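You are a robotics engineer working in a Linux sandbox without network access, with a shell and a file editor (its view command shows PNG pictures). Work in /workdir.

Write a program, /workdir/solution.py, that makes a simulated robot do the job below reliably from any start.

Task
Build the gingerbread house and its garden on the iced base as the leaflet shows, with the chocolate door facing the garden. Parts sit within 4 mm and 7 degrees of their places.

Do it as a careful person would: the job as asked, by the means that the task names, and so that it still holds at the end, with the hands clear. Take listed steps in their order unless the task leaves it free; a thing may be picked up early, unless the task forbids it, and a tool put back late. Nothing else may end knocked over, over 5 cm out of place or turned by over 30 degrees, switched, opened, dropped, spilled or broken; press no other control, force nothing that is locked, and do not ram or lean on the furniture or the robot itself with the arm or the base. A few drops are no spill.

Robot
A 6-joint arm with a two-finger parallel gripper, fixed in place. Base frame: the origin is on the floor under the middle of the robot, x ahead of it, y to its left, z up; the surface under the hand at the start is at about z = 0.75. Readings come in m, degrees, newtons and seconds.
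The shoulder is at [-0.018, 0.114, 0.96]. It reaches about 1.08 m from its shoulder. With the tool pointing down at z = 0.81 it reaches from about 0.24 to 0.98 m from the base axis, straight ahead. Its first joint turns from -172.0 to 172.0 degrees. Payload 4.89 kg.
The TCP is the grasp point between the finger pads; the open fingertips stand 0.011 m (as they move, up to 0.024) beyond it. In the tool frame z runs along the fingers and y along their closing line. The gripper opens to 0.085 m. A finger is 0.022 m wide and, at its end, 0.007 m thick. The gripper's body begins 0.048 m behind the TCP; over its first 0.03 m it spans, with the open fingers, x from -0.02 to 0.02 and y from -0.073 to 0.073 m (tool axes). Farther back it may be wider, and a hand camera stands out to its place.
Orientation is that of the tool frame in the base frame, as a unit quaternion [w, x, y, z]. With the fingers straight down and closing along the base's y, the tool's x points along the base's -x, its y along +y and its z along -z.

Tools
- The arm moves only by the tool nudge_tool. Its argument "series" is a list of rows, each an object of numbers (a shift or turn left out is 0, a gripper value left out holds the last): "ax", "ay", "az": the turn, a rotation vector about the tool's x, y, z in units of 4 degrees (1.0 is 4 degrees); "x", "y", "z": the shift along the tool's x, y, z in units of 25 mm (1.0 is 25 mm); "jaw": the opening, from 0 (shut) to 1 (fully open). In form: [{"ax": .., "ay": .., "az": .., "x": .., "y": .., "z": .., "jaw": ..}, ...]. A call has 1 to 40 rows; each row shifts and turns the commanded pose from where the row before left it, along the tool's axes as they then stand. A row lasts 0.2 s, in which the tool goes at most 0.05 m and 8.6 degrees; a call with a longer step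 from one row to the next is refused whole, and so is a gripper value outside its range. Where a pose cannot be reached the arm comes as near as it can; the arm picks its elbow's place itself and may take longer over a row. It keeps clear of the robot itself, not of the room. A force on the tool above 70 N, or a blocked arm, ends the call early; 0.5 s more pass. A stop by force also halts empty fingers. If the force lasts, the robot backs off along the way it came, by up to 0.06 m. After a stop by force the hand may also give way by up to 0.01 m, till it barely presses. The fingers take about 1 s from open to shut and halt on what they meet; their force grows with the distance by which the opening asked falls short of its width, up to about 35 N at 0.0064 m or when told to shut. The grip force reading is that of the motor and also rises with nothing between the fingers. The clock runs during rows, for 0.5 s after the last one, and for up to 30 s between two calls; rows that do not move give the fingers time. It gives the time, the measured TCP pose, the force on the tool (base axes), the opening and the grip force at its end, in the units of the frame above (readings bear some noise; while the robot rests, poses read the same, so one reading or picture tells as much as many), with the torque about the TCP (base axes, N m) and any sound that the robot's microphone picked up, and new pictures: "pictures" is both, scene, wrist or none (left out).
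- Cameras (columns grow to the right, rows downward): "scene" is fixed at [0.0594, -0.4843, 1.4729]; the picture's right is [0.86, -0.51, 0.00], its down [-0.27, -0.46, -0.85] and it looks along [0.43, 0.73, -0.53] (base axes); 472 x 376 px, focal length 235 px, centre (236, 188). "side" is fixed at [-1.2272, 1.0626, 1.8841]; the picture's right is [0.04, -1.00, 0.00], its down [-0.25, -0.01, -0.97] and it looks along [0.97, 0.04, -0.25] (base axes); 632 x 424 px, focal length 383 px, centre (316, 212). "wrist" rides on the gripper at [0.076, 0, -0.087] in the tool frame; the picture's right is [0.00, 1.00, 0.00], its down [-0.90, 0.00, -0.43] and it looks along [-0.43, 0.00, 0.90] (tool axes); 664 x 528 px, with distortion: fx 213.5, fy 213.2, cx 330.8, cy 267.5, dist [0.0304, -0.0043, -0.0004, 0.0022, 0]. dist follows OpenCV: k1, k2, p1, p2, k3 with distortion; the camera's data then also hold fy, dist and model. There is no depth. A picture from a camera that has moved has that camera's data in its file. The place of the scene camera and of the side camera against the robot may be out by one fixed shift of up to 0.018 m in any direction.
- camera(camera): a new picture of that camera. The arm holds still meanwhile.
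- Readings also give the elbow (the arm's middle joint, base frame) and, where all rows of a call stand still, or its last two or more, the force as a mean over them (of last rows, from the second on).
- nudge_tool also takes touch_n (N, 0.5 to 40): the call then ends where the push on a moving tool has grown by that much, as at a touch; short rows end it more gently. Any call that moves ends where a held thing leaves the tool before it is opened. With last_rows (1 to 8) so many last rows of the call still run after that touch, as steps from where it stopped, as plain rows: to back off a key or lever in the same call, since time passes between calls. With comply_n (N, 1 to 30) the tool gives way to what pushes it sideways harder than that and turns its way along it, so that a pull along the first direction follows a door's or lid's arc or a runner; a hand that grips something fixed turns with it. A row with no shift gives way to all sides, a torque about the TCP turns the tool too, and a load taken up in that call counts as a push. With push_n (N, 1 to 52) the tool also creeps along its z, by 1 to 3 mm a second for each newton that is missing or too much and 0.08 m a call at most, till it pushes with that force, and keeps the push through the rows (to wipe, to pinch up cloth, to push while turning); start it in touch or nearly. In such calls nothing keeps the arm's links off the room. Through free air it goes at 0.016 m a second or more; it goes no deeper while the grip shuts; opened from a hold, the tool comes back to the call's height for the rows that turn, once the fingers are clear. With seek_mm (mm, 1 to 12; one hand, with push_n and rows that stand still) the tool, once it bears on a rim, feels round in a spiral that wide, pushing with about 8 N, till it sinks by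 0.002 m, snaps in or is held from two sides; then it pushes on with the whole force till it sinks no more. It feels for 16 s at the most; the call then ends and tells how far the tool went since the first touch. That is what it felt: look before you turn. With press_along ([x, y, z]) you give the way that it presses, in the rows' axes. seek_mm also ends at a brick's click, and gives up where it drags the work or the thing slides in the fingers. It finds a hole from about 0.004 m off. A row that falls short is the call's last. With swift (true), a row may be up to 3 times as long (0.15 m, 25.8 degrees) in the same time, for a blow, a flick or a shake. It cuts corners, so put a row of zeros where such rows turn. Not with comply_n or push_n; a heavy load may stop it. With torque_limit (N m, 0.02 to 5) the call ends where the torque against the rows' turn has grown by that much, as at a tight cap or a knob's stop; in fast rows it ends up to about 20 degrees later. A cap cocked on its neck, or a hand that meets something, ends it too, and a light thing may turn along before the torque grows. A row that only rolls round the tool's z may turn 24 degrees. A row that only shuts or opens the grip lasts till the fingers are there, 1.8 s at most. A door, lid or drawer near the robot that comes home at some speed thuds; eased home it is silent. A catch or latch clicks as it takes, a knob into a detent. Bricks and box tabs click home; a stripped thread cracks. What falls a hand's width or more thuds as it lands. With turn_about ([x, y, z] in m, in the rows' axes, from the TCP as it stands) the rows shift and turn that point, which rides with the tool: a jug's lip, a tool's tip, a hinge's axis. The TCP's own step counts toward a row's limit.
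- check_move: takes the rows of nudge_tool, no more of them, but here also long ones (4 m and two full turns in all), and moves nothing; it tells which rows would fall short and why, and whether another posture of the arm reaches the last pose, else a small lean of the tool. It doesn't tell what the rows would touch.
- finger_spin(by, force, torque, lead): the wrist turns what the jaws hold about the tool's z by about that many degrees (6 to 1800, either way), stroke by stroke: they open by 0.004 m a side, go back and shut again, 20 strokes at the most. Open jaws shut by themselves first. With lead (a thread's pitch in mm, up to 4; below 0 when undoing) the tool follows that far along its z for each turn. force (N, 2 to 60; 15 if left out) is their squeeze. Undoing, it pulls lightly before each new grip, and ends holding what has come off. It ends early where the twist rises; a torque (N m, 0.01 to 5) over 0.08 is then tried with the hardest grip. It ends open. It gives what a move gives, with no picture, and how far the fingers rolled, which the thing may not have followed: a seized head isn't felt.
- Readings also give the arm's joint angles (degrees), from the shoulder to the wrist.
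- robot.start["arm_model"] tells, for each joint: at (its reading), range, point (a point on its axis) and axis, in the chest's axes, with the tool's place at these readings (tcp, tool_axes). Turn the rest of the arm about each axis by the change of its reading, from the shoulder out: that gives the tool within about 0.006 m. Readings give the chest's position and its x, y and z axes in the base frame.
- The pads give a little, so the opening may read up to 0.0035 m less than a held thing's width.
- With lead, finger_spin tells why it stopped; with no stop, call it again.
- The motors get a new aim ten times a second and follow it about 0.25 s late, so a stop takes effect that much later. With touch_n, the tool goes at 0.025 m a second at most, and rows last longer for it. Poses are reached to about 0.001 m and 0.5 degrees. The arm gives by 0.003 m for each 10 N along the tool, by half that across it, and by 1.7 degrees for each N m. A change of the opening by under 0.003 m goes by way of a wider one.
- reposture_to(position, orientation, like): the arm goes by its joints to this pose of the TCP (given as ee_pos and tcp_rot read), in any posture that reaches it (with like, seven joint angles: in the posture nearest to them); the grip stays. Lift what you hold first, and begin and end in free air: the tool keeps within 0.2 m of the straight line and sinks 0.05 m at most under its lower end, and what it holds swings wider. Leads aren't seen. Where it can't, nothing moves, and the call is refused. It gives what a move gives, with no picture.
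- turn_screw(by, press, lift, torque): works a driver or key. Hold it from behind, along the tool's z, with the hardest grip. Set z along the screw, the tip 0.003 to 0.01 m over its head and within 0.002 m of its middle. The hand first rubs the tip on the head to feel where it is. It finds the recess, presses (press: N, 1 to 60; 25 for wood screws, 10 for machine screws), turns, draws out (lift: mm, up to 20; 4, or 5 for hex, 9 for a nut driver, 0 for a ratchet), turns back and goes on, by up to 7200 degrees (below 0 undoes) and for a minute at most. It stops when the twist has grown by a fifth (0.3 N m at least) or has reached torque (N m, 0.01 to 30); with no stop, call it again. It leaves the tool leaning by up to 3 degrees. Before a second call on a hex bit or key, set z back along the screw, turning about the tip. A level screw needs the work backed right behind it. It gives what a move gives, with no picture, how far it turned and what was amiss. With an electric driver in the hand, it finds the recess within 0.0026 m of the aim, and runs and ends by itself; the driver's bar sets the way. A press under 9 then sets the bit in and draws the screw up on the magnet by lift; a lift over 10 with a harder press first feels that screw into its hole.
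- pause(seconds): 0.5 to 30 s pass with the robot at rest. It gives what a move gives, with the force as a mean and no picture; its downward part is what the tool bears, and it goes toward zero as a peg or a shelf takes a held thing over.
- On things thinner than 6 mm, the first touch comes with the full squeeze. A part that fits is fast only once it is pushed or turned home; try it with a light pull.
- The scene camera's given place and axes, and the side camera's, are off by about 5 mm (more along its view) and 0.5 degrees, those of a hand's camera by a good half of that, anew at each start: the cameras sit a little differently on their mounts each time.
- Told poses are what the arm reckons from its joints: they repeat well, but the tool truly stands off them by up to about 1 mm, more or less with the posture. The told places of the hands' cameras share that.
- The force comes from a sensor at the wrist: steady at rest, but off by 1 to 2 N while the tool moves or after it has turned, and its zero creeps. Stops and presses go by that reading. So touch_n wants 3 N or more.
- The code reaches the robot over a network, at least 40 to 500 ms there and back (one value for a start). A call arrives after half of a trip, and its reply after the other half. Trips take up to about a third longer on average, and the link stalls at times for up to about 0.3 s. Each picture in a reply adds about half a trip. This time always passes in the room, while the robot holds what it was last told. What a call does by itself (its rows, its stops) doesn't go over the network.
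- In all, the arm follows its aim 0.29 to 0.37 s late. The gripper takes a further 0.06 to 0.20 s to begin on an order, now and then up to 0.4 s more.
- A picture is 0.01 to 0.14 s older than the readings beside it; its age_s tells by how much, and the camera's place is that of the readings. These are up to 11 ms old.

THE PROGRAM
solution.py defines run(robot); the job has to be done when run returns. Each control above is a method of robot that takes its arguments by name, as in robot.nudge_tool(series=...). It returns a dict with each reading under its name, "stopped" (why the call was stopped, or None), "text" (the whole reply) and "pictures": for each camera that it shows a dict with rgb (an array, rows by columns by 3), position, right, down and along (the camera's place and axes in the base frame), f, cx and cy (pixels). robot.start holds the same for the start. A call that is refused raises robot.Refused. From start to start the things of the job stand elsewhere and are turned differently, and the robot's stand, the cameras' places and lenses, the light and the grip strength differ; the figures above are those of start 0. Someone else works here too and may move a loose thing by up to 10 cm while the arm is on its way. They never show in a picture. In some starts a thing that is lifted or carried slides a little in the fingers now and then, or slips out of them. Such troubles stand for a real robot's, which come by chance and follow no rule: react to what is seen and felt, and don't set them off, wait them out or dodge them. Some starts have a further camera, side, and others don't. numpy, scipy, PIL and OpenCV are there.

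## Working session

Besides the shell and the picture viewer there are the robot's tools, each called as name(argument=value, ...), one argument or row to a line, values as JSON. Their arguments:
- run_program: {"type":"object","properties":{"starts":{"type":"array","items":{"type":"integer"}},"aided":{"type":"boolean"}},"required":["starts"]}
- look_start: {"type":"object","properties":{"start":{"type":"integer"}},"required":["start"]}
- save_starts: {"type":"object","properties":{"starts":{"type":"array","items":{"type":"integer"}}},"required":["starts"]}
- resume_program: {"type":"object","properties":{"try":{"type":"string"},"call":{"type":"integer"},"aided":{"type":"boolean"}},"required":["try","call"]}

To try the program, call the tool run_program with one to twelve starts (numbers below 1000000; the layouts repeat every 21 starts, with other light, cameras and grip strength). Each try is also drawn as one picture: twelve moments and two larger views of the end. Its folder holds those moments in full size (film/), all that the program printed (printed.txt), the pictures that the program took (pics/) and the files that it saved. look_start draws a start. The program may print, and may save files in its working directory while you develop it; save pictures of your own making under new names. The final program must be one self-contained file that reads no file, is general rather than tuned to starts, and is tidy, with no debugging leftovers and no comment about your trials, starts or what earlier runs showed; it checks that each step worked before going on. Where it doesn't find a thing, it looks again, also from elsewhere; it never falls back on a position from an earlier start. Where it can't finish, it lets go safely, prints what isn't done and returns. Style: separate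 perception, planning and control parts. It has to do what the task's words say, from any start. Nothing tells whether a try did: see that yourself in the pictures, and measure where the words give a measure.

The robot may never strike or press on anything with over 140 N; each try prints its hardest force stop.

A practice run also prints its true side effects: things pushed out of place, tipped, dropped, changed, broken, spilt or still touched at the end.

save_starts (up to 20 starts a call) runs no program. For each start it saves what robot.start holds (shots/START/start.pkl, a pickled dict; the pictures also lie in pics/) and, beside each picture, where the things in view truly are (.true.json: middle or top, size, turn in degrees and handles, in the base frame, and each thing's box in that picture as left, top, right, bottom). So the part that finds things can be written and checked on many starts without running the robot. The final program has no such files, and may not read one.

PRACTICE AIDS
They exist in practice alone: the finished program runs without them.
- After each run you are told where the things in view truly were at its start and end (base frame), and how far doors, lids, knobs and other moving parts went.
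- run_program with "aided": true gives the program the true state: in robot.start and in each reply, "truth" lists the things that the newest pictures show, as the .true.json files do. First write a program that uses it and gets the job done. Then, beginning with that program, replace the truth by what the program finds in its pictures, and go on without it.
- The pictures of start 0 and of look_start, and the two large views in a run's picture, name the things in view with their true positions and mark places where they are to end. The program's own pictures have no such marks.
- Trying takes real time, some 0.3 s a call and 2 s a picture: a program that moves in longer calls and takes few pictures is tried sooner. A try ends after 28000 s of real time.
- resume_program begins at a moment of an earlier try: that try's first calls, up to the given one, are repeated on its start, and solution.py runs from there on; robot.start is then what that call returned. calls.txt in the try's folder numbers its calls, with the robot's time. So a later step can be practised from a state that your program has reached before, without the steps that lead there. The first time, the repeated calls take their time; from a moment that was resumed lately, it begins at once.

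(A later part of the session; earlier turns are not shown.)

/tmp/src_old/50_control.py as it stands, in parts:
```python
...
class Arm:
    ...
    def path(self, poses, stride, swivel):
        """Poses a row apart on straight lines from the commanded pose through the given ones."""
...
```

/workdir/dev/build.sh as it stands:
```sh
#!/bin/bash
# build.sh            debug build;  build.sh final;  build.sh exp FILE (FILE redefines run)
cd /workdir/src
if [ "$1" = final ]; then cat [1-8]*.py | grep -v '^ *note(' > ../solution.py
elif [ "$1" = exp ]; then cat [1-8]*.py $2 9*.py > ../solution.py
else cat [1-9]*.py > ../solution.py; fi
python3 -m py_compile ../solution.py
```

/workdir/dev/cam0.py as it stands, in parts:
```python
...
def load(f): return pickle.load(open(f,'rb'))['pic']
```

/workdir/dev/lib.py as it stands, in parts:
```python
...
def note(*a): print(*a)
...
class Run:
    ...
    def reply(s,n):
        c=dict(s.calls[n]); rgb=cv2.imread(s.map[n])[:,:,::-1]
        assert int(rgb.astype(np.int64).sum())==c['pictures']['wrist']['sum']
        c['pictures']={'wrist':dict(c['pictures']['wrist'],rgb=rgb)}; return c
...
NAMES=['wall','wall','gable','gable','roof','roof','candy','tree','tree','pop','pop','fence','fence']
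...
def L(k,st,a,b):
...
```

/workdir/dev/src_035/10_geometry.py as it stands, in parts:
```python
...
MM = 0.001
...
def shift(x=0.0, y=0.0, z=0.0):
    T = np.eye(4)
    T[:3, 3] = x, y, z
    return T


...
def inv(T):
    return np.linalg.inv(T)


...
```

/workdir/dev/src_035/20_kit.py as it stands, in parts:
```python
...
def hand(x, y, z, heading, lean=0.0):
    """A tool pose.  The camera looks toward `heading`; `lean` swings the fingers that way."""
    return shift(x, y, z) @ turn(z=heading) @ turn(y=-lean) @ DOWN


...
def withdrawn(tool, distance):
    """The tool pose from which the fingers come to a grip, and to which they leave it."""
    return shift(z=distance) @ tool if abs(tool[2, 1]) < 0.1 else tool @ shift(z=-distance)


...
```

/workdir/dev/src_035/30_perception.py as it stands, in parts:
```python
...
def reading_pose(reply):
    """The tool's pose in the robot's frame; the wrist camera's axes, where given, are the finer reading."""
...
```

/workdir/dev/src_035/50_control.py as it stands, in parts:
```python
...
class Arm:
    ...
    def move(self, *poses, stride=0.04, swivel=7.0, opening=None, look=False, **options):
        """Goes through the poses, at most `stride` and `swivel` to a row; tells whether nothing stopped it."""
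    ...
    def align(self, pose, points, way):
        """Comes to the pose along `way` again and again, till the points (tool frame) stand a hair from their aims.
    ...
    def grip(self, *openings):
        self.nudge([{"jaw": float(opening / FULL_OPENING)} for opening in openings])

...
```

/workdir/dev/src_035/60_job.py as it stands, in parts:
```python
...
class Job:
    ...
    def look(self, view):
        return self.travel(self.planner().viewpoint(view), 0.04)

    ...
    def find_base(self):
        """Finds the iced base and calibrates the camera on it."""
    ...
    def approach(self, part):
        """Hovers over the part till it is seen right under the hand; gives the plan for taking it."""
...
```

```bash
cd /workdir/dev; cat > /tmp/t.py <<'E'
from lib import *
L(35,213,450,457)
print()
L(35,213,149,163)
print()
L(35,207,176,190)
print()
L(35,212,1,14)
r=Run(35,213); 
for n in (453,454,455): print(n, r.calls[n]['args'].get('series')[-2:], r.calls[n]['text'][-400:])
E
python3 - < /tmp/t.py
```

```text
 #450 n1 [ 32.4 -70.7 49.7] h49 l40 F[-0.1, -0.6, 0.2] w0.03 g0.0 
 #451 n7 [ 28.0 -105.9 91.8] h49 l40 F[0.4, -0.3, -1.0] w0.03 g0.1 
 inspect cake pop [-0.20 1.91 0.16 0.00 0.00 0.00] 0.898
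===== fence
 #452 n19 [ 275.0 55.3 77.7] h90 l0 F[-1.2, -2.8, -1.5] w0.02 g0.1 
fit fence [274.67 55.68 -18.00 -0.00 -0.00 89.63] [ 0.68 0.33 0.00 -0.00 -0.00 -0.37] 0.747 grip 0 0
 #453 n3 [ 275.4 55.2 71.4] h90 l0 F[-1.8, -2.5, -1.0] w0.02 g0.0 
 #454 n12 [ 273.7 55.4 23.5] h90 l0 F[0.5, 0.2, -0.3] w0.02 g0.0 T4 
 #455 n1 [ 273.7 55.5 23.6] h90 l0 F[0.7, 0.1, 0.0] w0.0108 g12.1 heard: crash 
TROUBLE it broke
 #456 n7 [ 273.3 55.4 200.0] h90 l0 F[0.6, -0.1, -1.0] w0.0108 g12.5 T8 
real time 2096.439 cpu 176.601 3.13.15 (main, Aug 5 2026, 12:25:43) [GCC 15.3.0]

 #149 n20 [-194.5 -110.4 72.3] h90 l0 F[-1.1, -1.2, -1.9] w0.0345 g0.0 
fit roof panel [-194.69 -110.20 -18.00 0.00 0.00 0.07] [ 0.31 -0.20 0.00 0.00 0.00 0.07] 0.959 grip 
 #150 n3 [-194.7 -109.8 64.9] h90 l0 F[-1.1, -1.4, -1.6] w0.0345 g0.2 
 #151 n12 [-194.7 -109.5 17.1] h90 l0 F[0.2, -0.7, 0.3] w0.0345 g0.1 T4 
 #152 n1 [-194.7 -109.4 17.1] h90 l0 F[-0.1, 0.2, 0.3] w0.0196 g0.0 
 #153 n2 [-194.7 -109.4 17.1] h90 l0 F[-0.1, -0.2, 0.1] w0.0196 g0.0 
 #154 n2 [-194.7 -109.4 17.1] h90 l0 F[-0.4, -0.4, 0.0] w0.0196 g0.0 
 #155 n2 [-194.7 -109.4 17.1] h90 l0 F[-0.3, 0.1, -0.1] w0.0196 g0.1 
 #156 n2 [-194.7 -109.4 17.1] h90 l0 F[-0.7, -0.4, 0.2] w0.0196 g0.1 
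 #157 n2 [-194.7 -109.4 17.1] h90 l0 F[-0.3, 0.0, 0.2] w0.0189 g0.0 
 #158 n1 [-194.7 -109.4 17.1] h90 l0 F[-0.6, -0.1, 0.3] w0.0335 g0.0 
 #159 n7 [-194.7 -109.9 72.3] h90 l0 F[0.8, -0.1, -1.1] w0.0335 g0.0 
trouble: the fingers did not get hold of it
 #160 n12 [ -0.4 -20.5 189.8] h90 l10 F[-0.1, -1.0, -0.7] w0.0396 g0.0 
 #161 n12 [-194.5 -109.7 72.9] h90 l0 F[0.5, -0.6, -0.6] w0.0335 g0.1 
fit roof panel [-228.02 -121.46 -18.00 0.00 0.00 -0.16] [-33.34 -11.22 0.00 0.00 0.00 -0.23] 0.627 g
 #162 n5 [-227.4 -121.8 71.8] h90 l0 F[0.7, -0.6, -0.1] w0.0335 g0.1 
fit roof panel [-227.96 -122.38 -18.00 0.00 0.00 -0.00] [ 0.06 -0.92 -0.00 -0.00 -0.00 0.16] 0.275 g
trouble: it is not where it was
 #163 n12 [ -0.2 -20.3 190.4] h90 l10 F[0.1, -0.6, -0.1] w0.0396 g0.2 

 #176 n17 [-319.8 -110.2 72.9] h90 l0 F[-0.3, -2.9, 2.2] w0.034 g0.1 
fit roof panel [-319.69 -110.64 -18.00 0.00 0.00 -0.03] [ 0.31 -0.64 0.00 0.00 0.00 -0.03] 1.0 grip 
 #177 n3 [-319.4 -111.3 65.3] h90 l0 F[-0.3, -3.0, 2.8] w0.034 g0.0 
 #178 n12 [-319.7 -110.4 17.5] h90 l0 F[0.2, 0.0, 0.2] w0.034 g0.0 T4 
 #179 n1 [-319.7 -110.4 17.5] h90 l0 F[0.2, 0.0, 0.0] w0.0188 g0.1 
 #180 n1 [-319.8 -110.4 16.6] h90 l0 F[0.1, -0.5, 0.1] w0.034 g0.0 
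 #181 n7 [-320.0 -110.2 71.8] h90 l0 F[-0.2, -0.1, -0.3] w0.034 g0.0 
trouble: the fingers did not get hold of it
 #182 n14 [ 0.3 -21.0 190.5] h90 l10 F[-0.6, -0.3, -0.1] w0.04 g0.0 
 #183 n33 [-320.0 -109.8 71.9] h-90 l0 F[-2.7, 1.3, 1.2] w0.034 g0.0 
fit roof panel [-302.30 -114.29 -18.00 0.00 0.00 -1.59] [17.40 -3.64 0.00 -0.00 0.00 -1.56] 0.288 gr
trouble: it is not where it was
 #184 n33 [ 0.2 -19.8 189.3] h90 l10 F[-0.8, 0.0, -0.3] w0.04 g0.0 
 #185 n13 [-319.6 -90.9 146.3] h90 l0 F[0.0, -0.1, 0.0] w0.04 g0.0 
 #186 n6 [-291.0 -89.0 145.9] h90 l10 F[-0.9, 0.1, 0.0] w0.04 g0.0 
 #187 n7 [-190.7 -88.7 146.7] h90 l10 F[-1.2, -0.2, -0.2] w0.04 g0.1 
 #188 n8 [-188.8 -147.5 146.6] h90 l5 F[0.4, 0.0, 0.0] w0.04 g0.1 
search roof panel [-240.85 -128.99 1.00] [-236.28 -115.17 -18.00 0.00 -0.00 179.21] 0.858
 #189 n7 [-236.5 -115.3 72.0] h89 l0 F[-0.1, -0.4, 0.0] w0.034 g0.0 
fit roof panel [-236.59 -115.06 -18.00 -0.00 -0.00 179.28] [ 0.31 -0.10 -0.00 0.00 0.00 0.07] 1.0 gr
 #190 n3 [-236.5 -115.2 65.6] h89 l0 F[-0.2, -0.1, 0.1] w0.034 g0.0 

 #1 n13 [ -0.7 20.5 200.2] h90 l15 F[-0.6, -0.2, 0.6] w0.0852 g0.1 
spot 0.932
 #2 n15 [ 50.6 -9.6 110.0] h0 l10 F[-0.9, 0.2, -0.2] w0.0852 g0.1 
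 #3 n16 [-0.5 39.9 80.2] h90 l20 F[0.0, -0.1, 0.6] w0.0852 g0.0 
 #4 n8 [ 0.2 -19.8 119.9] h90 l20 F[0.1, 0.7, 1.5] w0.0852 g0.1 
 #5 n16 [-50.0 -10.6 109.4] h-180 l10 F[0.4, 0.5, 1.5] w0.0852 g0.1 
calibrate [533.64 258.04 776.03 0.00 0.00 -44.95] [-1.75 2.27 2.18 0.05 0.10 0.17] [ 1.01 1.08 1.14]
 #6 n18 [199.9 -80.2 140.2] h90 l0 F[-0.5, 0.6, 0.4] w0.0399 g0.1 
 #7 n8 [ 145.6 15.9 85.4] h90 l10 F[-0.6, 0.0, 0.6] w0.0399 g0.0 
 #8 n7 [ 245.8 15.5 84.8] h90 l10 F[0.1, 0.7, 0.6] w0.0399 g0.1 
 #9 n7 [194.5 -73.6 85.4] h90 l5 F[0.0, 0.7, 1.7] w0.0399 g0.1 
search cake pop [195.63 -24.12 -9.29] [ 195.20 -25.49 -6.05 -100.98 -22.85 -122.50] 0.953
 #10 n6 [200.0 -80.5 140.1] h90 l0 F[-0.1, 0.4, 0.5] w0.0399 g0.0 
 #11 n7 [234.1 -5.2 102.2] h90 l10 F[-0.5, -0.3, 0.5] w0.0399 g0.0 
 #12 n7 [333.4 -5.2 102.3] h90 l10 F[0.1, 0.5, 0.5] w0.0399 g0.1 
 #13 n7 [282.9 -94.9 102.8] h90 l5 F[0.3, 0.2, 1.5] w0.0399 g0.1 
search cake pop [283.37 -45.30 25.25] [279.67 -50.37 34.00 0.43 -0.38 0.00] 0.97
===== wall
 #14 n17 [-179.7 54.5 94.3] h90 l0 F[0.4, 0.3, 1.3] w0.0148 g0.0 
fit wall [-180.07 55.30 -18.00 0.00 -0.00 90.05] [ 0.30 0.07 0.00 0.00 -0.00 0.05] 0.914 grip 0 0.01
453 [{'x': -8.881784197001252e-15, 'y': 0.0, 'z': 0.0, 'ax': -7.405305936614789e-25, 'ay': -7.405305936614789e-25, 'az': -1.8469685904932496e-17}, {'x': -8.881784197001252e-15, 'y': 0.0, 'z': 0.0, 'ax': -7.405305936614789e-25, 'ay': -7.405305936614789e-25, 'az': -1.8469685904932496e-17}] .381, 0.925, 0.002]
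wrist_force: [-1.8, -2.5, -1.0]
mean force: [-1.65, -2.28, -0.92]
wrist_torque: [0.36, -0.27, -0.02]
width: 0.02
gripper_force: 0.0
joint angles: [5.6, 45.7, 0.0, 69.5, 115.4, 89.8, -39.2]
elbow: [0.3619, 0.0359, 1.257]
joints allow a turn about the tool's z of: [210.0, -130.0]
chest position: [0.0, 0.0002, 0.9601]
chest axes: [[1.0, 0.0, 0.0], [0.0, 1.0, 0.0], [0.0, 0.0, 1.0]]
454 [{'x': -8.881784197001252e-15, 'y': 2.220446049250313e-15, 'z': 0.0, 'ax': -7.405305936614789e-25, 'ay': -7.405305936614789e-25, 'az': -1.8469685904932496e-17}, {'x': -8.881784197001252e-15, 'y': 2.220446049250313e-15, 'z': 0.0, 'ax': -7.405305936614789e-25, 'ay': -7.405305936614789e-25, 'az': -1.8469685904932496e-17}] , -0.381, 0.925, 0.002]
wrist_force: [0.5, 0.2, -0.3]
mean force: [0.95, 0.46, -0.16]
wrist_torque: [-0.02, 0.06, 0.01]
width: 0.02
gripper_force: 0.0
joint angles: [5.6, 48.8, 0.0, 71.6, 120.5, 89.8, -39.1]
elbow: [0.3781, 0.0381, 1.2399]
joints allow a turn about the tool's z of: [210.0, -130.0]
chest position: [0.0, 0.0002, 0.9601]
chest axes: [[1.0, 0.0, 0.0], [0.0, 1.0, 0.0], [0.0, 0.0, 1.0]]
455 [{'jaw': 0.08588235294117647}] 925, 0.002]
wrist_force: [0.7, 0.1, 0.0]
mean force: [0.75, 0.28, -0.11]
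wrist_torque: [0.0, 0.1, 0.01]
width: 0.0108
gripper_force: 12.1
joint angles: [5.7, 48.8, 0.0, 71.6, 120.5, 89.8, -39.1]
elbow: [0.3781, 0.0381, 1.2399]
joints allow a turn about the tool's z of: [210.0, -130.0]
chest position: [0.0, 0.0002, 0.9601]
chest axes: [[1.0, 0.0, 0.0], [0.0, 1.0, 0.0], [0.0, 0.0, 1.0]]
heard: crash
```

```bash
cd /workdir/dev; cat > /tmp/t.py <<'E'
from lib import *
rows=[]
for d in sorted(glob.glob('/workdir/runs/0[23][0-9]_start*')):
    if not os.path.exists(d+'/calls.pkl'): continue
    try: cs=pickle.load(open(d+'/calls.pkl','rb'))
    except Exception: continue
    for a,c in zip(cs,cs[1:]):
        s=c['args'].get('series')
        if s and len(s)<=2 and list(s[-1])==['jaw'] and abs(s[-1]['jaw']*85-7.3)<0.65:
            T=inv(c['kit'])@reading_pose(c)
            dF=(reading_pose(c)[:3,:3].T@(np.array(c['wrist_force'])-a['wrist_force']))
            # nearest part
            ds=[(np.linalg.norm(p[:2,3]-T[:2,3]),i) for i,p in enumerate(c['parts']) if p is not None and i in (0,1,2,3,7,8,11,12)]
            i=min(ds)[1]
            off=(inv(c['parts'][i])@T)[1,3]*1000*np.sign((inv(c['parts'][i])@T)[1,1])
            rows.append((d[-12:],c['n'],NAMES[i],len(s),round(s[-1]['jaw']*85,1),a['width']*1000,c['width']*1000,c['gripper_force'],dF[1],off,'crash' in c['text'],T[0,3]*1000))
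pickle.dump(rows,open('/tmp/rows.pkl','wb'))
import collections
for name in ('wall','gable','tree','fence'):
  for ln in (1,2):
    R=[r for r in rows if r[2]==name and r[3]==ln]
    if not R: continue
    g=np.array([r[7] for r in R]); f=np.abs([r[8] for r in R]); o=np.array([r[9] for r in R])
    print(name,ln,len(R),'grip',np.percentile(g,[10,50,90,99,100]),'side',np.percentile(f,[50,90,99,100]),'off',np.percentile(np.abs(o),[50,90,100]),'crash',sum(r[10] for r in R))
for r in rows:
    if r[7]>8 or abs(r[8])>5 or r[10]: print(r[:5],np.round(r[5:10],1),r[10],round(r[11]))
E
python3 - < /tmp/t.py
```

```text
wall 1 18 grip [ 0.17  1.35  2.43  3.00  3.10] side [ 0.21  0.42  0.54  0.57] off [ 0.11  0.46  0.83] crash 0
wall 2 118 grip [ 0.00  0.40  3.03  4.51  4.60] side [ 0.14  0.35  0.64  0.71] off [ 0.09  0.44  0.83] crash 0
gable 1 16 grip [ 1.05  1.75  2.60  3.04  3.10] side [ 0.28  0.50  0.62  0.64] off [ 0.19  0.37  0.41] crash 0
gable 2 82 grip [ 0.10  0.60  3.60  4.36  4.60] side [ 0.18  0.42  0.66  0.77] off [ 0.19  0.48  0.55] crash 0
tree 1 85 grip [ 0.20  0.90  2.72  4.71  5.30] side [ 0.14  0.43  0.81  0.99] off [ 0.24  0.56  1.22] crash 0
tree 2 214 grip [ 0.00  0.20  3.77  5.19  5.60] side [ 0.14  0.42  0.69  0.71] off [ 0.24  0.65  1.22] crash 0
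fence 1 82 grip [  0.10   0.50   3.84   7.24  12.10] side [ 0.21  0.77  1.68  1.91] off [ 0.22  0.52  1.00] crash 1
fence 2 195 grip [  0.00   0.20   4.10   5.17  21.70] side [ 0.14  0.43  0.72  1.41] off [ 0.21  0.50  1.00] crash 0
('032_start120', 360, 'fence', 2, 7.3) [ 8.10  8.10 21.70 -1.40 -0.10] False 320
('035_start213', 455, 'fence', 1, 7.3) [20.00 10.80 12.10 -0.20  0.90] True 274
```

```bash
cd /workdir/dev; cat > /tmp/t.py <<'E'
from lib import *
import matplotlib
E
python3 - < /tmp/t.py 2>&1 | tail -1; cat > /tmp/t.py <<'E'
from lib import *
rows=[]
for d in sorted(glob.glob('/workdir/runs/0[0-9][0-9]_start*')):
    if not os.path.exists(d+'/calls.pkl'): continue
    try: cs=pickle.load(open(d+'/calls.pkl','rb'))
    except Exception: continue
    for a,c in zip(cs,cs[1:]):
        s=c['args'].get('series')
        if s and all(list(r)==['jaw'] for r in s):
            asks=[r['jaw']*85 for r in s]
            rows.append((d[-12:],c['n'],asks,a['width']*1000,c['width']*1000,c['gripper_force'],c['time']-a['time'],'crash' in c['text']))
pickle.dump(rows,open('/tmp/rows2.pkl','wb'))
print(len(rows))
import collections
C=collections.defaultdict(list)
for r in rows:
    ask=r[2][-1]; prev=r[2][-2] if len(r[2])>1 else r[3]
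    if ask<9.6 and prev>ask: C[round(ask,1)].append(r)
for k in sorted(C):
    R=C[k]; g=np.array([r[5] for r in R]); w=np.array([r[4] for r in R])
    print(k,len(R),'hard',(g>9).sum(),'g',np.percentile(g,[10,50,90,100]),'w',np.percentile(w,[0,10,50,90,100]))
R=C[7.3]
print(np.histogram([r[5] for r in R],np.arange(0,7,0.5))[0])
print(sorted(collections.Counter(round(r[4],1) for r in R).items()))
E
python3 - < /tmp/t.py
```

```text
ModuleNotFoundError: No module named 'matplotlib'
4774
0.0 16 hard 16 g [ 17.35  34.05  34.80  34.90] w [  0.00   0.00   6.20  16.15  18.90]
2.0 2 hard 2 g [ 14.90  20.90  26.90  28.40] w [ 0.00  0.45  2.25  4.05  4.50]
3.0 1 hard 1 g [ 9.90  9.90  9.90  9.90] w [ 0.00  0.00  0.00  0.00  0.00]
4.0 2 hard 2 g [ 18.19  24.15  30.11  31.60] w [ 3.00  3.15  3.75  4.35  4.50]
4.5 209 hard 162 g [  7.70  16.70  22.70  31.90] w [  3.30   6.70   7.60   7.92  61.60]
5.0 1 hard 0 g [ 3.00  3.00  3.00  3.00] w [ 5.30  5.30  5.30  5.30  5.30]
5.4 137 hard 60 g [  0.32   7.90  29.20  36.70] w [ 5.70  6.00  6.70  7.60  7.70]
5.5 13 hard 8 g [  0.12  15.40  24.76  25.60] w [  4.80   5.42   7.10   9.94  11.10]
6.0 5 hard 0 g [ 0.04  0.60  7.22  7.50] w [ 5.60  5.88  6.70  8.00  8.00]
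6.2 57 hard 34 g [  0.00  25.00  26.04  26.80] w [ 5.70  6.30  7.10  7.10  7.60]
6.5 2 hard 0 g [ 0.68  3.40  6.12  6.80] w [ 6.30  6.47  7.15  7.83  8.00]
6.6 34 hard 5 g [  1.40   2.20  23.97  34.90] w [  7.10   7.25   7.60   7.88  14.70]
6.9 40 hard 22 g [  2.19  14.60  16.60  16.70] w [ 7.90  7.90  7.95  8.00  8.00]
7.0 115 hard 4 g [  0.00   0.50   3.40  29.60] w [  6.10   6.30   8.00   8.00  14.70]
7.1 64 hard 0 g [ 0.00  0.55  2.67  3.60] w [ 7.90  7.90  7.95  8.00  8.00]
7.2 12 hard 0 g [ 0.01  0.85  4.29  4.80] w [ 8.00  8.00  8.00  8.76  8.80]
7.3 890 hard 2 g [  0.00   0.50   3.50  21.70] w [  7.50   7.90   8.00   8.10  10.80]
7.4 28 hard 0 g [ 0.00  0.10  2.51  4.20] w [  6.30   6.98   8.00   8.40  22.90]
7.5 81 hard 0 g [ 0.00  0.30  2.30  2.90] w [ 7.90  7.90  8.00  8.00  8.40]
7.6 16 hard 0 g [ 0.05  0.95  1.85  2.70] w [ 7.60  7.60  8.00  8.20  8.40]
8.0 221 hard 221 g [ 17.70  18.40  19.40  20.50] w [ 13.20  13.20  13.20  13.20  13.20]
8.2 13 hard 13 g [ 16.90  18.00  18.30  19.30] w [ 13.20  13.20  13.20  13.20  13.20]
8.6 13 hard 13 g [ 14.20  15.00  15.76  16.50] w [ 13.20  13.20  13.20  13.20  13.20]
9.0 13 hard 13 g [ 13.42  13.80  14.38  14.40] w [ 13.20  13.20  13.20  13.20  13.20]
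9.5 37 hard 36 g [ 10.46  11.50  13.30  18.10] w [ 10.00  13.20  13.20  13.30  13.30]
[ 429  126   86   44   47   31   35   30   29   19    8    2    2]
[(7.5, 7), (7.6, 10), (7.7, 6), (7.8, 3), (7.9, 179), (8.0, 352), (8.1, 281), (8.3, 12), (8.4, 28), (8.5, 11), (10.8, 1)]
```

```bash
cd /workdir/dev; cat > /tmp/t.py <<'E'
from lib import *
rows=pickle.load(open('/tmp/rows2.pkl','rb'))
R=[r for r in rows if abs(r[2][-1]-7.3)<0.01 and len(r[2])==1]
print(np.percentile([r[6] for r in R],[0,10,50,90,100]))
for r in rows:
    if (abs(r[2][-1]-7.3)<0.01 or abs(r[2][-1]-7.0)<0.01) and r[5]>8: print(r)
L(32,120,352,364)
E
python3 - < /tmp/t.py
cat > /workdir/dev/exp_off.py <<'E'

def run(robot):
    job = Job(robot); arm = job.arm
    rng = np.random.default_rng(int(np.asarray(robot.start['pictures']['wrist']['rgb'], np.int64).sum()))
    job.find_base()
    for i in (11, 12, 7):
        part = job.parts[i]; note("=====", part.kind.name)
        plan = job.approach(part); grasp = part.pose @ plan.grip.tool
        arm.move(withdrawn(grasp, 48 * MM)); arm.move(grasp, stride=0.005, touch_n=4)
        sign = rng.choice([-1, 1]); broke = False
        for off in (0, 1, -1, 1.7, -1.7, 2.4, -2.4, 3.2, -3.2):
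            arm.move(grasp @ shift(y=sign * off * MM, z=-2 * MM), grasp @ shift(y=sign * off * MM))
            told = (inv(grasp) @ arm.pose)[1, 3] / MM
            for start in (20, 13, 20, 11):
                arm.grip(start * MM); f0 = np.array(arm.reply["wrist_force"]); t0 = arm.reply["time"]
                arm.grip(7.3 * MM)
                side = (reading_pose(arm.reply)[:3, :3].T @ (arm.reply["wrist_force"] - f0))[1]
                broke = "crash" in arm.reply["text"]
                note("RES", i, round(told, 2), start, arm.opening * 1000, arm.reply["gripper_force"], round(side, 1), round(arm.reply["time"] - t0, 2), broke)
                if broke: break
            arm.grip(0.02)
            if broke: break
        arm.move(withdrawn(grasp, 0.055))
E
./build.sh exp /workdir/dev/exp_off.py
```

```text
[ 1.00  1.10  1.30  1.60  2.20]
('s/016_start0', 16, [20.0, 7.0], 8.0, 14.7, 29.6, 2.6000000000000085, True)
('s/016_start0', 39, [16.0, 12.0, 11.285714285714286, 10.571428571428571, 9.857142857142858, 9.142857142857142, 8.428571428571429, 7.714285714285714, 7.0], 8.0, 10.1, 13.9, 3.799999999999983, True)
('s/017_start0', 70, [7.0], 19.900000000000002, 7.1000000000000005, 23.3, 1.2999999999999972, False)
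('s/018_start0', 90, [7.0], 12.0, 7.1000000000000005, 23.5, 1.4000000000000057, False)
('032_start120', 360, [14.299999999999999, 7.3], 8.1, 8.1, 21.7, 1.8000000000000682, False)
('035_start213', 455, [7.3], 20.0, 10.8, 12.1, 2.2000000000000455, True)
 #352 n7 [ -61.2 -102.5 30.9] h-0 l0 F[-0.1, 0.3, -0.1] w0.0081 g4.6 T5 TRUE [-0.9, -0.4, 0.1] t0 y-180
 seated [ 0.19 -0.14 0.92 -0.18 -0.10 -0.33] [ 0.19 -0.31 0.97 0.19 0.02 0.87] True
 #353 n1 [ -61.2 -102.5 30.9] h0 l0 F[-0.1, 0.3, 0.3] w0.0107 g0.0 
 #354 n1 [ -61.2 -102.5 30.9] h0 l0 F[-0.1, 0.1, 0.2] w0.0148 g0.1 
 #355 n7 [ -61.2 -102.8 85.4] h0 l0 F[-0.5, 0.0, -0.7] w0.0148 g0.1 
 inspect fence [ 0.19 -0.10 0.03 0.06 0.17 -0.17] 0.835
===== fence
 #356 n25 [ 320.0 54.7 77.9] h90 l0 F[-1.3, 1.0, -0.2] w0.02 g0.1 
fit fence [319.64 54.83 -18.00 0.00 -0.00 90.22] [-0.17 0.36 0.00 -0.00 -0.00 0.22] 0.963 grip 0 0.0
 #357 n3 [ 320.3 54.6 72.1] h90 l0 F[-1.4, 0.2, -0.5] w0.02 g0.0 
 #358 n12 [ 319.7 55.2 23.1] h90 l0 F[-0.4, 0.0, -0.4] w0.02 g0.0 T4 
 #359 n1 [ 319.8 55.2 23.2] h90 l0 F[0.2, -0.2, -0.1] w0.0081 g1.0 
 #360 n2 [ 319.7 54.9 23.3] h90 l0 F[1.2, -1.2, -0.3] w0.0081 g21.7 
 #361 c [ 319.7 54.9 23.3] h90 l0 F[1.2, -1.2, -0.3] w0.0081 g21.7 taken 
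 #362 n5 [ 319.0 54.9 37.4] h90 l0 F[-0.5, 0.6, -0.9] w0.0081 g21.4 TRUE [0.9, -0.1, 0.8] t0 y-90
 #363 n6 [ 301.3 42.2 39.7] h96 l0 F[0.6, 0.2, 0.2] w0.0081 g21.5 T5 TRUE [1.0, -0.7, 0.1] t0 y-84
 #364 n6 [ 278.3 22.0 39.4] h105 l0 F[-0.2, -0.4, -0.1] w0.0081 g21.0 T5 TRUE [1.3, -0.1, -0.2] t0 y-75
```

run_program(
  starts=[213,120,206,215],
)

```text
start 213: the program crashed; ended at 30 s after 7 calls; force stops 0; side effects: none; picture: runs/036_start213/film.png
truly, at the start (base frame, m): gingerbread wall middle [0.481, 0.53, 0.794], turned -135.0 degrees; door gable middle [0.413, 0.599, 0.808], turned -135.0 degrees; roof panel middle [0.354, 0.424, 0.772], turned 135.0 degrees; biscuit tree middle [0.735, 0.276, 0.799], turned -135.0 degrees; biscuit fence middle [0.803, 0.209, 0.78], turned -135.0 degrees; cake pop middle [0.806, 0.336, 0.763], turned -21.0 degrees; gingerbread wall middle [0.449, 0.562, 0.794], turned -135.0 degrees; plain gable middle [0.378, 0.633, 0.808], turned -135.0 degrees; roof panel middle [0.265, 0.513, 0.772], turned 135.0 degrees; biscuit tree middle [0.767, 0.244, 0.799], turned -135.0 degrees; biscuit fence middle [0.834, 0.177, 0.78], turned -135.0 degrees; cake pop middle [0.732, 0.131, 0.791], turned 135.0 degrees; candy stick middle [0.654, 0.095, 0.77], turned 45.0 degrees
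truly, at the end (base frame, m): gingerbread wall middle [0.481, 0.53, 0.794], turned -135.0 degrees; door gable middle [0.413, 0.599, 0.808], turned -135.0 degrees; roof panel middle [0.354, 0.424, 0.772], turned 135.0 degrees; biscuit tree middle [0.735, 0.276, 0.799], turned -135.0 degrees; biscuit fence middle [0.803, 0.209, 0.78], turned -135.0 degrees; cake pop middle [0.806, 0.336, 0.763], turned -21.0 degrees; gingerbread wall middle [0.449, 0.562, 0.794], turned -135.0 degrees; plain gable middle [0.378, 0.633, 0.808], turned -135.0 degrees; roof panel middle [0.265, 0.513, 0.772], turned 135.0 degrees; biscuit tree middle [0.767, 0.244, 0.799], turned -135.0 degrees; biscuit fence middle [0.834, 0.177, 0.78], turned -135.0 degrees; cake pop middle [0.732, 0.131, 0.791], turned 135.0 degrees; candy stick middle [0.654, 0.095, 0.77], turned 45.0 degrees; iced base middle [0.569, 0.364, 0.767], turned -45.0 degrees; grey pastry board middle [0.555, 0.35, 0.761], turned -45.0 degrees; gingerbread leaflet middle [0.739, 0.625, 0.883], turned -39.0 degrees
Traceback (most recent call last):
  File "solution.py", line 2000, in run
    try: _run(spy)
         ~~~~^^^^^
  File "solution.py", line 1946, in run
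    plan = job.approach(part); grasp = part.pose @ plan.grip.tool
  File "solution.py", line 1720, in approach
    shot = self.travel(withdrawn(part.pose @ plan.grip.tool, 0.055), plan.opening)
  File "solution.py", line 1600, in travel
    raise Trouble("the arm was stopped on its way")
<run_path>.Trouble: the arm was stopped on its way

start 120: the program ran to its end; ended at 236 s after 157 calls; force stops 0; side effects: house tree0 broken; house fence0 broken; house fence1 broken; picture: runs/036_start120/film.png
truly, at the start (base frame, m): gingerbread wall middle [0.481, 0.46, 0.794], turned -135.0 degrees; door gable middle [0.413, 0.528, 0.808], turned -135.0 degrees; roof panel middle [0.354, 0.354, 0.772], turned 135.0 degrees; biscuit tree middle [0.735, 0.205, 0.799], turned -135.0 degrees; cake pop middle [0.488, 0.114, 0.761], turned 119.0 degrees; gingerbread wall middle [0.449, 0.491, 0.794], turned -135.0 degrees; plain gable middle [0.378, 0.562, 0.808], turned -135.0 degrees; roof panel middle [0.265, 0.442, 0.772], turned 135.0 degrees; cake pop middle [0.582, 0.085, 0.766], turned -45.0 degrees; candy stick middle [0.654, 0.025, 0.77], turned 45.0 degrees; iced base middle [0.569, 0.293, 0.767], turned -45.0 degrees; grey pastry board middle [0.555, 0.279, 0.761], turned -45.0 degrees; gingerbread leaflet middle [0.782, 0.506, 0.883], turned -52.0 degrees
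truly, at the end (base frame, m): gingerbread wall middle [0.481, 0.46, 0.794], turned -135.0 degrees; door gable middle [0.413, 0.528, 0.808], turned -135.0 degrees; roof panel middle [0.353, 0.354, 0.772], turned 135.0 degrees; biscuit tree middle [-14.213, 2.122, -59.959], turned -135.0 degrees; biscuit fence middle [-14.92, 2.829, -59.978], turned -135.0 degrees; gingerbread wall middle [0.449, 0.491, 0.794], turned -135.0 degrees; plain gable middle [0.378, 0.562, 0.808], turned -135.0 degrees; roof panel middle [0.265, 0.442, 0.772], turned 135.0 degrees; biscuit tree middle [0.767, 0.173, 0.799], turned -135.0 degrees; biscuit fence middle [-19.163, 7.071, -59.978], turned -135.0 degrees; cake pop middle [0.582, 0.085, 0.766], turned -45.0 degrees; candy stick middle [0.654, 0.025, 0.77], turned 45.0 degrees; iced base middle [0.569, 0.294, 0.767], turned -45.0 degrees; grey pastry board middle [0.555, 0.279, 0.761], turned -45.0 degrees; gingerbread leaflet middle [0.782, 0.506, 0.883], turned -52.0 degrees

start 206: the program ran to its end; ended at 244 s after 151 calls; force stops 0; side effects: house tree0 broken; house fence0 broken; house fence1 broken; picture: runs/036_start206/film.png
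truly, at the start (base frame, m): gingerbread wall middle [0.587, 0.424, 0.794], turned -135.0 degrees; door gable middle [0.519, 0.492, 0.808], turned -135.0 degrees; roof panel middle [0.46, 0.318, 0.772], turned 135.0 degrees; biscuit tree middle [0.841, 0.17, 0.799], turned -135.0 degrees; biscuit fence middle [0.909, 0.103, 0.78], turned -135.0 degrees; cake pop middle [0.746, 0.098, 0.766], turned 112.0 degrees; gingerbread wall middle [0.555, 0.456, 0.794], turned -135.0 degrees; plain gable middle [0.484, 0.527, 0.808], turned -135.0 degrees; roof panel middle [0.371, 0.407, 0.772], turned 135.0 degrees; biscuit tree middle [0.873, 0.138, 0.799], turned -135.0 degrees; biscuit fence middle [0.94, 0.071, 0.78], turned -135.0 degrees; cake pop middle [0.838, 0.025, 0.791], turned 135.0 degrees; candy stick middle [0.76, -0.011, 0.77], turned 45.0 degrees; iced base middle [0.675, 0.258, 0.767], turned -45.0 degrees; grey pastry board middle [0.661, 0.244, 0.761], turned -45.0 degrees
truly, at the end (base frame, m): gingerbread wall middle [0.587, 0.424, 0.794], turned -135.0 degrees; door gable middle [0.519, 0.493, 0.808], turned -135.0 degrees; roof panel middle [0.46, 0.318, 0.772], turned 135.0 degrees; biscuit tree middle [-14.106, 2.085, -59.959], turned -135.0 degrees; biscuit fence middle [-14.814, 2.793, -59.978], turned -136.0 degrees; cake pop middle [0.746, 0.098, 0.766], turned 112.0 degrees; gingerbread wall middle [0.555, 0.456, 0.794], turned -135.0 degrees; plain gable middle [0.484, 0.527, 0.808], turned -135.0 degrees; roof panel middle [0.371, 0.407, 0.772], turned 135.0 degrees; biscuit tree middle [0.873, 0.138, 0.799], turned -135.0 degrees; biscuit fence middle [-19.057, 7.036, -59.978], turned -135.0 degrees; cake pop middle [0.838, 0.025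, 0.791], turned 135.0 degrees; candy stick middle [0.76, -0.011, 0.77], turned 45.0 degrees; iced base middle [0.675, 0.258, 0.767], turned -45.0 degrees; grey pastry board middle [0.661, 0.244, 0.761], turned -45.0 degrees; gingerbread leaflet middle [0.885, 0.47, 0.883], turned -48.0 degrees

start 215: the program ran to its end; ended at 337 s after 200 calls; force stops 0; side effects: house tree0 broken; house fence1 broken; picture: runs/036_start215/film.png
truly, at the start (base frame, m): gingerbread wall middle [0.481, 0.53, 0.794], turned -135.0 degrees; door gable middle [0.413, 0.599, 0.808], turned -135.0 degrees; roof panel middle [0.354, 0.424, 0.772], turned 135.0 degrees; biscuit tree middle [0.735, 0.276, 0.799], turned -135.0 degrees; biscuit fence middle [0.803, 0.209, 0.78], turned -135.0 degrees; gingerbread wall middle [0.449, 0.562, 0.794], turned -135.0 degrees; plain gable middle [0.378, 0.633, 0.808], turned -135.0 degrees; roof panel middle [0.265, 0.513, 0.772], turned 135.0 degrees; biscuit tree middle [0.767, 0.244, 0.799], turned -135.0 degrees; biscuit fence middle [0.834, 0.177, 0.78], turned -135.0 degrees; cake pop middle [0.533, 0.161, 0.766], turned -94.0 degrees; candy stick middle [0.654, 0.095, 0.77], turned 45.0 degrees
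truly, at the end (base frame, m): gingerbread wall middle [0.481, 0.53, 0.794], turned -135.0 degrees; door gable middle [0.413, 0.599, 0.808], turned -135.0 degrees; roof panel middle [0.354, 0.424, 0.772], turned 135.0 degrees; biscuit tree middle [-14.214, 2.193, -59.959], turned -134.0 degrees; biscuit fence middle [0.803, 0.209, 0.78], turned -135.0 degrees; cake pop middle [0.676, 0.265, 0.766], turned 129.0 degrees; gingerbread wall middle [0.449, 0.562, 0.794], turned -135.0 degrees; plain gable middle [0.378, 0.633, 0.808], turned -135.0 degrees; roof panel middle [0.265, 0.513, 0.772], turned 135.0 degrees; biscuit tree middle [0.767, 0.244, 0.799], turned -135.0 degrees; biscuit fence middle [-19.162, 7.142, -59.978], turned -135.0 degrees; candy stick middle [0.654, 0.095, 0.77], turned 45.0 degrees; iced base middle [0.569, 0.364, 0.767], turned -45.0 degrees; grey pastry board middle [0.555, 0.35, 0.761], turned -45.0 degrees; gingerbread leaflet middle [0.77, 0.589, 0.883], turned -54.0 degrees
```

```bash
cd /workdir; dev/build.sh; cat runs/036_start213/log.txt | cut -c1-260 | sed -n 5,14p; for s in 120 206 215; do echo $s; grep -h '^RES' runs/036_start$s/log.txt | awk '{k=$2" "$3; if(k!=p){printf "\n%s: ",k; p=k}; printf "[%s w%.1f g%s s%s t%s%s] ",$4,$5,$6,$7,$8,($9=="True"?" BROKE":"")}'; echo; done
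```

```text
spot 0.86
  #3 t10.1 n15 [ 56.12 -16.16 103.60] h-9 l15 F[0.4, 1.0, 0.8] w0.0852 g0.1 PIC
  #4 t14.2 n16 [  4.36  44.51  79.10] h85 l24 F[0.8, -1.6, 0.3] w0.0852 g0.1 PIC
  #5 t16.7 n8 [ -2.86 -18.29 123.20] h86 l18 F[0.2, 0.3, 0.1] w0.0852 g0.1 PIC
  #6 t20.8 n16 [-49.95  -8.10 110.80] h178 l9 F[-1.3, -2.2, -0.9] w0.0852 g0.0 PIC
calibrate [569.25 363.62 775.99   0.00   0.00 -45.11] [ 0.41  3.70  1.67 -0.17  0.16  0.12] [ 0.83  0.87  0.96] 0.964
===== fence
  #7 t29.4 n22 [ 275.99   26.35   73.11] h88 l44 F[-1.1, 0.5, -0.2] w0.0204 g0.0 PIC
Traceback (most recent call last):
  File "solution.py", line 2000, in run
120

11 0.13: [20 w8.1 g5.1 s-0.6 t1.4] [13 w8.1 g0.9 s-0.3 t1.1] [20 w8.1 g0.2 s0.1 t1.3] [11 w8.1 g0.0 s0.1 t1.6] 
11 1.26: [20 w10.7 g11.2 s-0.1 t1.8 BROKE] 
12 -0.19: [20 w8.1 g0.1 s-0.0 t1.3] [13 w8.1 g0.4 s-0.2 t1.8] [20 w8.1 g0.9 s-0.1 t1.1] [11 w8.1 g3.1 s0.1 t1.6] 
12 1.02: [20 w8.1 g23.2 s-1.5 t1.5] [13 w9.9 g8.8 s-0.2 t1.1] [20 w8.1 g2.1 s-3.6 t1.2] [11 w7.5 g0.1 s-0.2 t1.6] 
12 -0.75: [20 w7.2 g0.7 s-3.5 t1.3] [13 w7.2 g1.3 s-2.7 t1.2] [20 w6.7 g1.4 s-2.2 t1.1] [11 w7.2 g1.3 s-2.1 t1.6] 
12 1.08: [20 w7.2 g2.3 s-3.6 t1.2] [13 w7.5 g0.5 s-0.6 t1.2] [20 w7.5 g0.2 s-0.9 t1.3] [11 w7.2 g0.3 s-0.7 t1.6] 
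12 -1.32: [20 w6.7 g1.6 s-2.5 t1.1] [13 w8.1 g1.4 s-2.9 t1.1] [20 w8.4 g0.5 s-2.3 t1.2] [11 w7.5 g1.6 s-1.8 t1.8] 
12 2.57: [20 w8.4 g2.3 s-4.4 t1.4] [13 w7.2 g0.8 s-1.1 t1.2] [20 w8.1 g0.1 s-1.1 t1.1] [11 w7.5 g0.0 s-0.6 t1.6] 
12 -2.59: [20 w7.5 g0.4 s0.5 t1.1] [13 w7.5 g0.8 s0.1 t1.2] [20 w7.5 g0.9 s-0.3 t1.3] [11 w7.5 g1.6 s-0.1 t1.1] 
12 2.92: [20 w7.5 g2.7 s-4.9 t1.3] [13 w8.1 g0.0 s-0.2 t1.2] [20 w8.1 g0.1 s-0.4 t1.1] [11 w8.1 g0.2 s-0.2 t1.6] 
12 -2.73: [20 w6.7 g0.8 s0.4 t1.3] [13 w7.2 g0.9 s0.1 t1.1] [20 w7.2 g1.0 s0.1 t1.3] [11 w7.5 g1.6 s-0.1 t1.6] 
7 0.19: [20 w8.1 g3.4 s-0.0 t1.4] [13 w8.1 g0.4 s-0.2 t1.1] [20 w8.1 g0.4 s0.1 t1.1] [11 w8.1 g0.1 s-0.2 t1.6] [20 w8.1 g4.2 s0.0 t1.1] [13 w8.1 g0.6 s-0.0 t1.1] [20 w8.1 g0.1 s-0.2 t1.2] [11 w8.1 g2.5 s-0.1 t1.6] 
7 -0.73: [20 w8.1 g0.5 s-0.0 t1.4] [13 w8.1 g0.5 s0.0 t1.1] [20 w8.1 g0.6 s-0.1 t1.3] [11 w8.1 g0.0 s0.2 t1.6] 
7 1.67: [20 w8.1 g3.8 s-1.3 t1.3] [13 w8.1 g22.5 s-0.3 t1.3 BROKE] 
206

11 0.32: [20 w8.0 g4.5 s0.3 t1.4] [13 w8.0 g1.2 s0.3 t1.2] [20 w8.0 g0.0 s-0.1 t1.3] [11 w8.0 g6.3 s0.0 t1.7] 
11 0.26: [20 w8.0 g1.4 s-0.6 t1.5] [13 w8.0 g0.2 s-0.1 t1.2] [20 w8.0 g0.1 s0.0 t1.2] [11 w8.0 g5.9 s-0.6 t1.6] 
11 -1.44: [20 w8.0 g1.0 s0.7 t1.8] [13 w8.0 g0.0 s0.0 t1.2] [20 w8.0 g6.8 s-0.3 t1.5] [11 w8.0 g4.9 s0.3 t1.7] 
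11 2.02: [20 w14.1 g31.2 s-0.2 t2.0 BROKE] 
12 -0.37: [20 w8.0 g2.9 s0.1 t1.4] [13 w8.0 g2.6 s0.2 t1.2] [20 w8.0 g0.6 s-0.0 t1.4] [11 w8.0 g2.7 s0.1 t1.7] 
12 -0.66: [20 w8.0 g0.3 s0.1 t1.3] [13 w8.0 g0.1 s-0.1 t1.2] [20 w8.4 g0.1 s0.2 t1.2] [11 w8.0 g5.2 s0.3 t1.7] 
12 0.55: [20 w8.0 g0.4 s-0.4 t1.5] [13 w8.0 g0.0 s-0.1 t1.2] [20 w8.0 g0.1 s-0.1 t1.5] [11 w8.0 g3.2 s0.0 t1.7] 
12 -1.22: [20 w8.0 g28.5 s1.0 t1.4] [13 w8.0 g3.1 s1.3 t1.9] [20 w8.0 g0.4 s-0.1 t1.4] [11 w8.0 g0.0 s0.1 t1.6] 
12 1.33: [20 w8.0 g6.5 s-2.4 t1.4] [13 w11.5 g39.0 s0.1 t1.2 BROKE] 
7 -0.4: [20 w8.0 g0.2 s0.1 t1.4] [13 w8.0 g2.3 s0.1 t2.0] [20 w8.0 g0.8 s-0.1 t1.1] [11 w8.0 g5.8 s-0.3 t1.7] 
7 -0.33: [20 w8.0 g1.7 s0.1 t1.4] [13 w8.0 g0.3 s0.1 t1.2] [20 w8.0 g0.0 s-0.1 t1.2] [11 w8.0 g0.1 s0.4 t1.7] 
7 0.8: [20 w8.0 g6.1 s-0.4 t1.4] [13 w8.0 g4.4 s0.3 t1.9] [20 w8.0 g1.1 s-0.1 t1.4] [11 w8.4 g0.1 s-0.1 t1.6] 
7 -1.82: [20 w8.0 g5.4 s0.8 t1.2] [13 w8.0 g1.8 s0.4 t1.2] [20 w8.4 g0.9 s0.6 t1.4] [11 w8.0 g2.1 s1.0 t1.7] 
7 1.93: [20 w8.0 g0.6 s-0.4 t1.4] [13 w8.0 g0.1 s-0.1 t1.2] [20 w8.0 g5.4 s-0.6 t1.4] [11 w8.0 g0.1 s-0.2 t1.7] 
7 -2.38: [20 w10.1 g10.5 s-0.5 t2.3 BROKE] 
215

11 0.0: [20 w8.1 g0.8 s0.3 t1.5] [13 w8.1 g0.2 s0.1 t1.3] [20 w8.1 g0.0 s-0.0 t1.6] [11 w8.1 g2.3 s-0.0 t1.8] 
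11 -0.57: [20 w8.1 g0.2 s0.2 t1.5] [13 w8.1 g2.5 s0.0 t1.3] [20 w8.1 g0.3 s0.3 t1.5] [11 w8.1 g0.1 s-0.4 t1.5] 
11 0.29: [20 w8.1 g0.0 s0.1 t1.5] [13 w8.1 g0.2 s-0.2 t1.3] [20 w8.1 g4.0 s-0.3 t1.6] [11 w8.1 g1.0 s-0.1 t1.8] 
11 -0.99: [20 w8.5 g0.2 s0.9 t1.3] [13 w8.1 g3.5 s1.1 t1.4] [20 w8.1 g16.5 s2.5 t1.6] [11 w8.1 g1.6 s1.6 t1.8] 
11 1.28: [20 w8.1 g18.6 s-1.2 t1.7] [13 w8.5 g2.3 s-2.8 t1.3] [20 w8.1 g4.1 s-1.4 t1.5] [11 w8.1 g0.0 s0.1 t1.9] 
11 -1.84: [20 w8.1 g15.6 s5.4 t1.7] [13 w8.1 g1.1 s0.3 t1.3] [20 w8.1 g0.1 s0.3 t1.3] [11 w8.1 g0.0 s-0.0 t1.8] 
11 2.19: [20 w8.1 g15.7 s-1.4 t1.7] [13 w8.5 g2.3 s-3.2 t1.3] [20 w8.1 g3.1 s-2.2 t1.5] [11 w8.5 g1.9 s-1.3 t1.7] 
11 -3.47: [20 w8.9 g4.1 s5.0 t1.5] [13 w8.1 g2.6 s0.4 t1.5] [20 w8.1 g0.1 s-0.1 t1.6] [11 w8.1 g4.0 s0.1 t1.8] 
11 3.25: [20 w8.5 g11.9 s-5.0 t1.6] [13 w8.1 g1.0 s-0.5 t1.3] [20 w8.1 g0.1 s0.1 t1.5] [11 w8.1 g1.9 s0.4 t1.8] 
12 0.23: [20 w8.1 g0.0 s-0.4 t1.3] [13 w8.1 g0.1 s-0.1 t1.3] [20 w8.5 g0.1 s0.5 t1.5] [11 w8.1 g1.6 s-0.4 t1.5] 
12 0.73: [20 w8.1 g0.2 s0.2 t1.4] [13 w8.1 g2.5 s0.1 t1.3] [20 w8.1 g0.1 s0.1 t1.5] [11 w8.1 g2.7 s-0.2 t1.8] 
12 -0.9: [20 w9.6 g4.9 s-0.8 t2.3 BROKE] 
7 0.41: [20 w8.1 g3.2 s-0.3 t1.5] [13 w8.1 g1.0 s0.5 t1.3] [20 w8.1 g0.0 s-0.2 t1.5] [11 w8.1 g1.9 s0.1 t1.8] 
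7 -0.93: [20 w8.1 g0.8 s0.1 t1.5] [13 w8.1 g0.1 s0.4 t1.3] [20 w8.1 g0.1 s0.0 t1.5] [11 w8.1 g3.3 s-0.2 t1.7] 
7 0.63: [20 w8.1 g1.1 s-0.1 t1.3] [13 w8.1 g2.6 s-0.6 t1.3] [20 w8.1 g0.4 s-0.0 t1.5] [11 w8.1 g0.0 s0.2 t1.8] 
7 -1.48: [20 w8.1 g0.4 s-0.1 t1.5] [13 w8.1 g4.4 s0.1 t1.4] [20 w8.1 g0.4 s-0.1 t1.5] [11 w8.1 g2.8 s-0.1 t1.7] 
7 1.83: [20 w8.1 g0.6 s-0.8 t1.5] [13 w8.1 g2.6 s-0.8 t1.5] [20 w8.1 g0.1 s0.3 t1.5] [11 w8.1 g0.0 s-0.1 t1.8] 
7 -2.71: [20 w8.5 g16.5 s1.7 t1.7] [13 w8.5 g2.3 s1.0 t1.9] [20 w8.5 g3.4 s1.9 t1.2] [11 w8.5 g3.0 s1.3 t1.8] 
7 2.13: [20 w8.5 g17.1 s-2.5 t1.7] [13 w8.5 g2.7 s-1.8 t1.3] [20 w10.0 g6.9 s1.0 t2.4 BROKE] 
```

```bash
cat > /workdir/dev/exp_off.py <<'E'

def run(robot):
    job = Job(robot); arm = job.arm
    rng = np.random.default_rng(int(np.asarray(robot.start['pictures']['wrist']['rgb'], np.int64).sum()))
    job.find_base()
    for i in (8, 7, 12, 11):
        part = job.parts[i]; note("=====", part.kind.name)
        try: plan = job.approach(part)
        except Trouble:
            job.look(hand(0, -0.02, 0.19, 90, -10)); plan = job.approach(part)
        grasp = part.pose @ plan.grip.tool
        arm.move(withdrawn(grasp, 48 * MM)); arm.move(grasp, stride=0.005, touch_n=4)
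        broke = False
        for k in range(24):
            off = (-1) ** k * (1.0 + k / 24 * (0.6 if i > 10 else 1.4))
            arm.align(grasp @ shift(y=off * MM), np.zeros((1, 3)), np.array([0, 0, -1.0]))
            told = (inv(grasp) @ arm.pose)[1, 3] / MM
            start = float(rng.choice([9.5, 10.2, 11, 11]))
            f0 = np.array(arm.reply["wrist_force"])
            t0 = arm.reply["time"]; arm.grip(start * MM); w0, g0, t1 = arm.opening * 1000, arm.reply["gripper_force"], arm.reply["time"]
            broke = "crash" in arm.reply["text"]
            arm.grip(7.3 * MM)
            side = (reading_pose(arm.reply)[:3, :3].T @ (arm.reply["wrist_force"] - f0))[1]
            broke = 2 * broke + ("crash" in arm.reply["text"])
            note("RES", i, round(told, 2), start, w0, g0, round(t1 - t0, 2), arm.opening * 1000, arm.reply["gripper_force"], round(side, 1), round(arm.reply["time"] - t1, 2), broke)
            arm.grip(0.02)
            if broke: break
        arm.move(withdrawn(grasp, 0.055))
E
cd /workdir/dev; ./build.sh exp /workdir/dev/exp_off.py; sed -n 1,12p ../runs/036_start213/log.txt | cut -c1-200 | tail -3; python3 - <<'E'
import pickle
cs=pickle.load(open('/workdir/runs/036_start213/calls.pkl','rb'))
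print(cs[-1]['text'][:900]); print(cs[-2]['text'][:600]); print(len(cs[-1]['args']['series']))
E
```

```text
calibrate [569.25 363.62 775.99   0.00   0.00 -45.11] [ 0.41  3.70  1.67 -0.17  0.16  0.12] [ 0.83  0.87  0.96] 0.964
===== fence
  #7 t29.4 n22 [ 275.99   26.35   73.11] h88 l44 F[-1.1, 0.5, -0.2] w0.0204 g0.0 PIC
time: 29.4
ee_pos: [0.7827, 0.1867, 0.8491]
tcp_rot: [0.347, -0.34, 0.862, 0.146]
wrist_force: [-1.1, 0.5, -0.2]
mean force: [-0.7, 0.48, 0.05]
wrist_torque: [-0.04, -0.14, -0.07]
width: 0.0204
gripper_force: 0.0
joint angles: [-6.2, 40.0, 0.0, 103.6, 175.4, 57.5, -39.8]
elbow: [0.332, -0.023, 1.2859]
joints allow a turn about the tool's z of: [210.0, -130.0]
chest position: [0.0, 0.0002, 0.9601]
chest axes: [[1.0, 0.0, 0.0], [0.0, 1.0, 0.0], [0.0, 0.0, 1.0]]
time: 20.8
ee_pos: [0.5247, 0.3891, 0.8868]
tcp_rot: [0.04, 0.913, -0.401, 0.065]
wrist_force: [-1.3, -2.2, -0.9]
mean force: [-0.79, -2.28, -1.06]
wrist_torque: [0.29, -0.26, 0.07]
width: 0.0852
gripper_force: 0.0
joint angles: [30.7, 24.1, 0.0, 100.6, 125.3, 98.7, -102.0]
elbow: [0.2052, 0.0949, 1.348]
joints allow a turn about the tool's z of: [270.0, -70.0]
chest position: [0.0, 0.0002, 0.9601]
chest axes: [[1.0, 0.0, 0.0], [0.0, 1.0, 0.0], [0.0, 0.0, 1.0]]
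22
```

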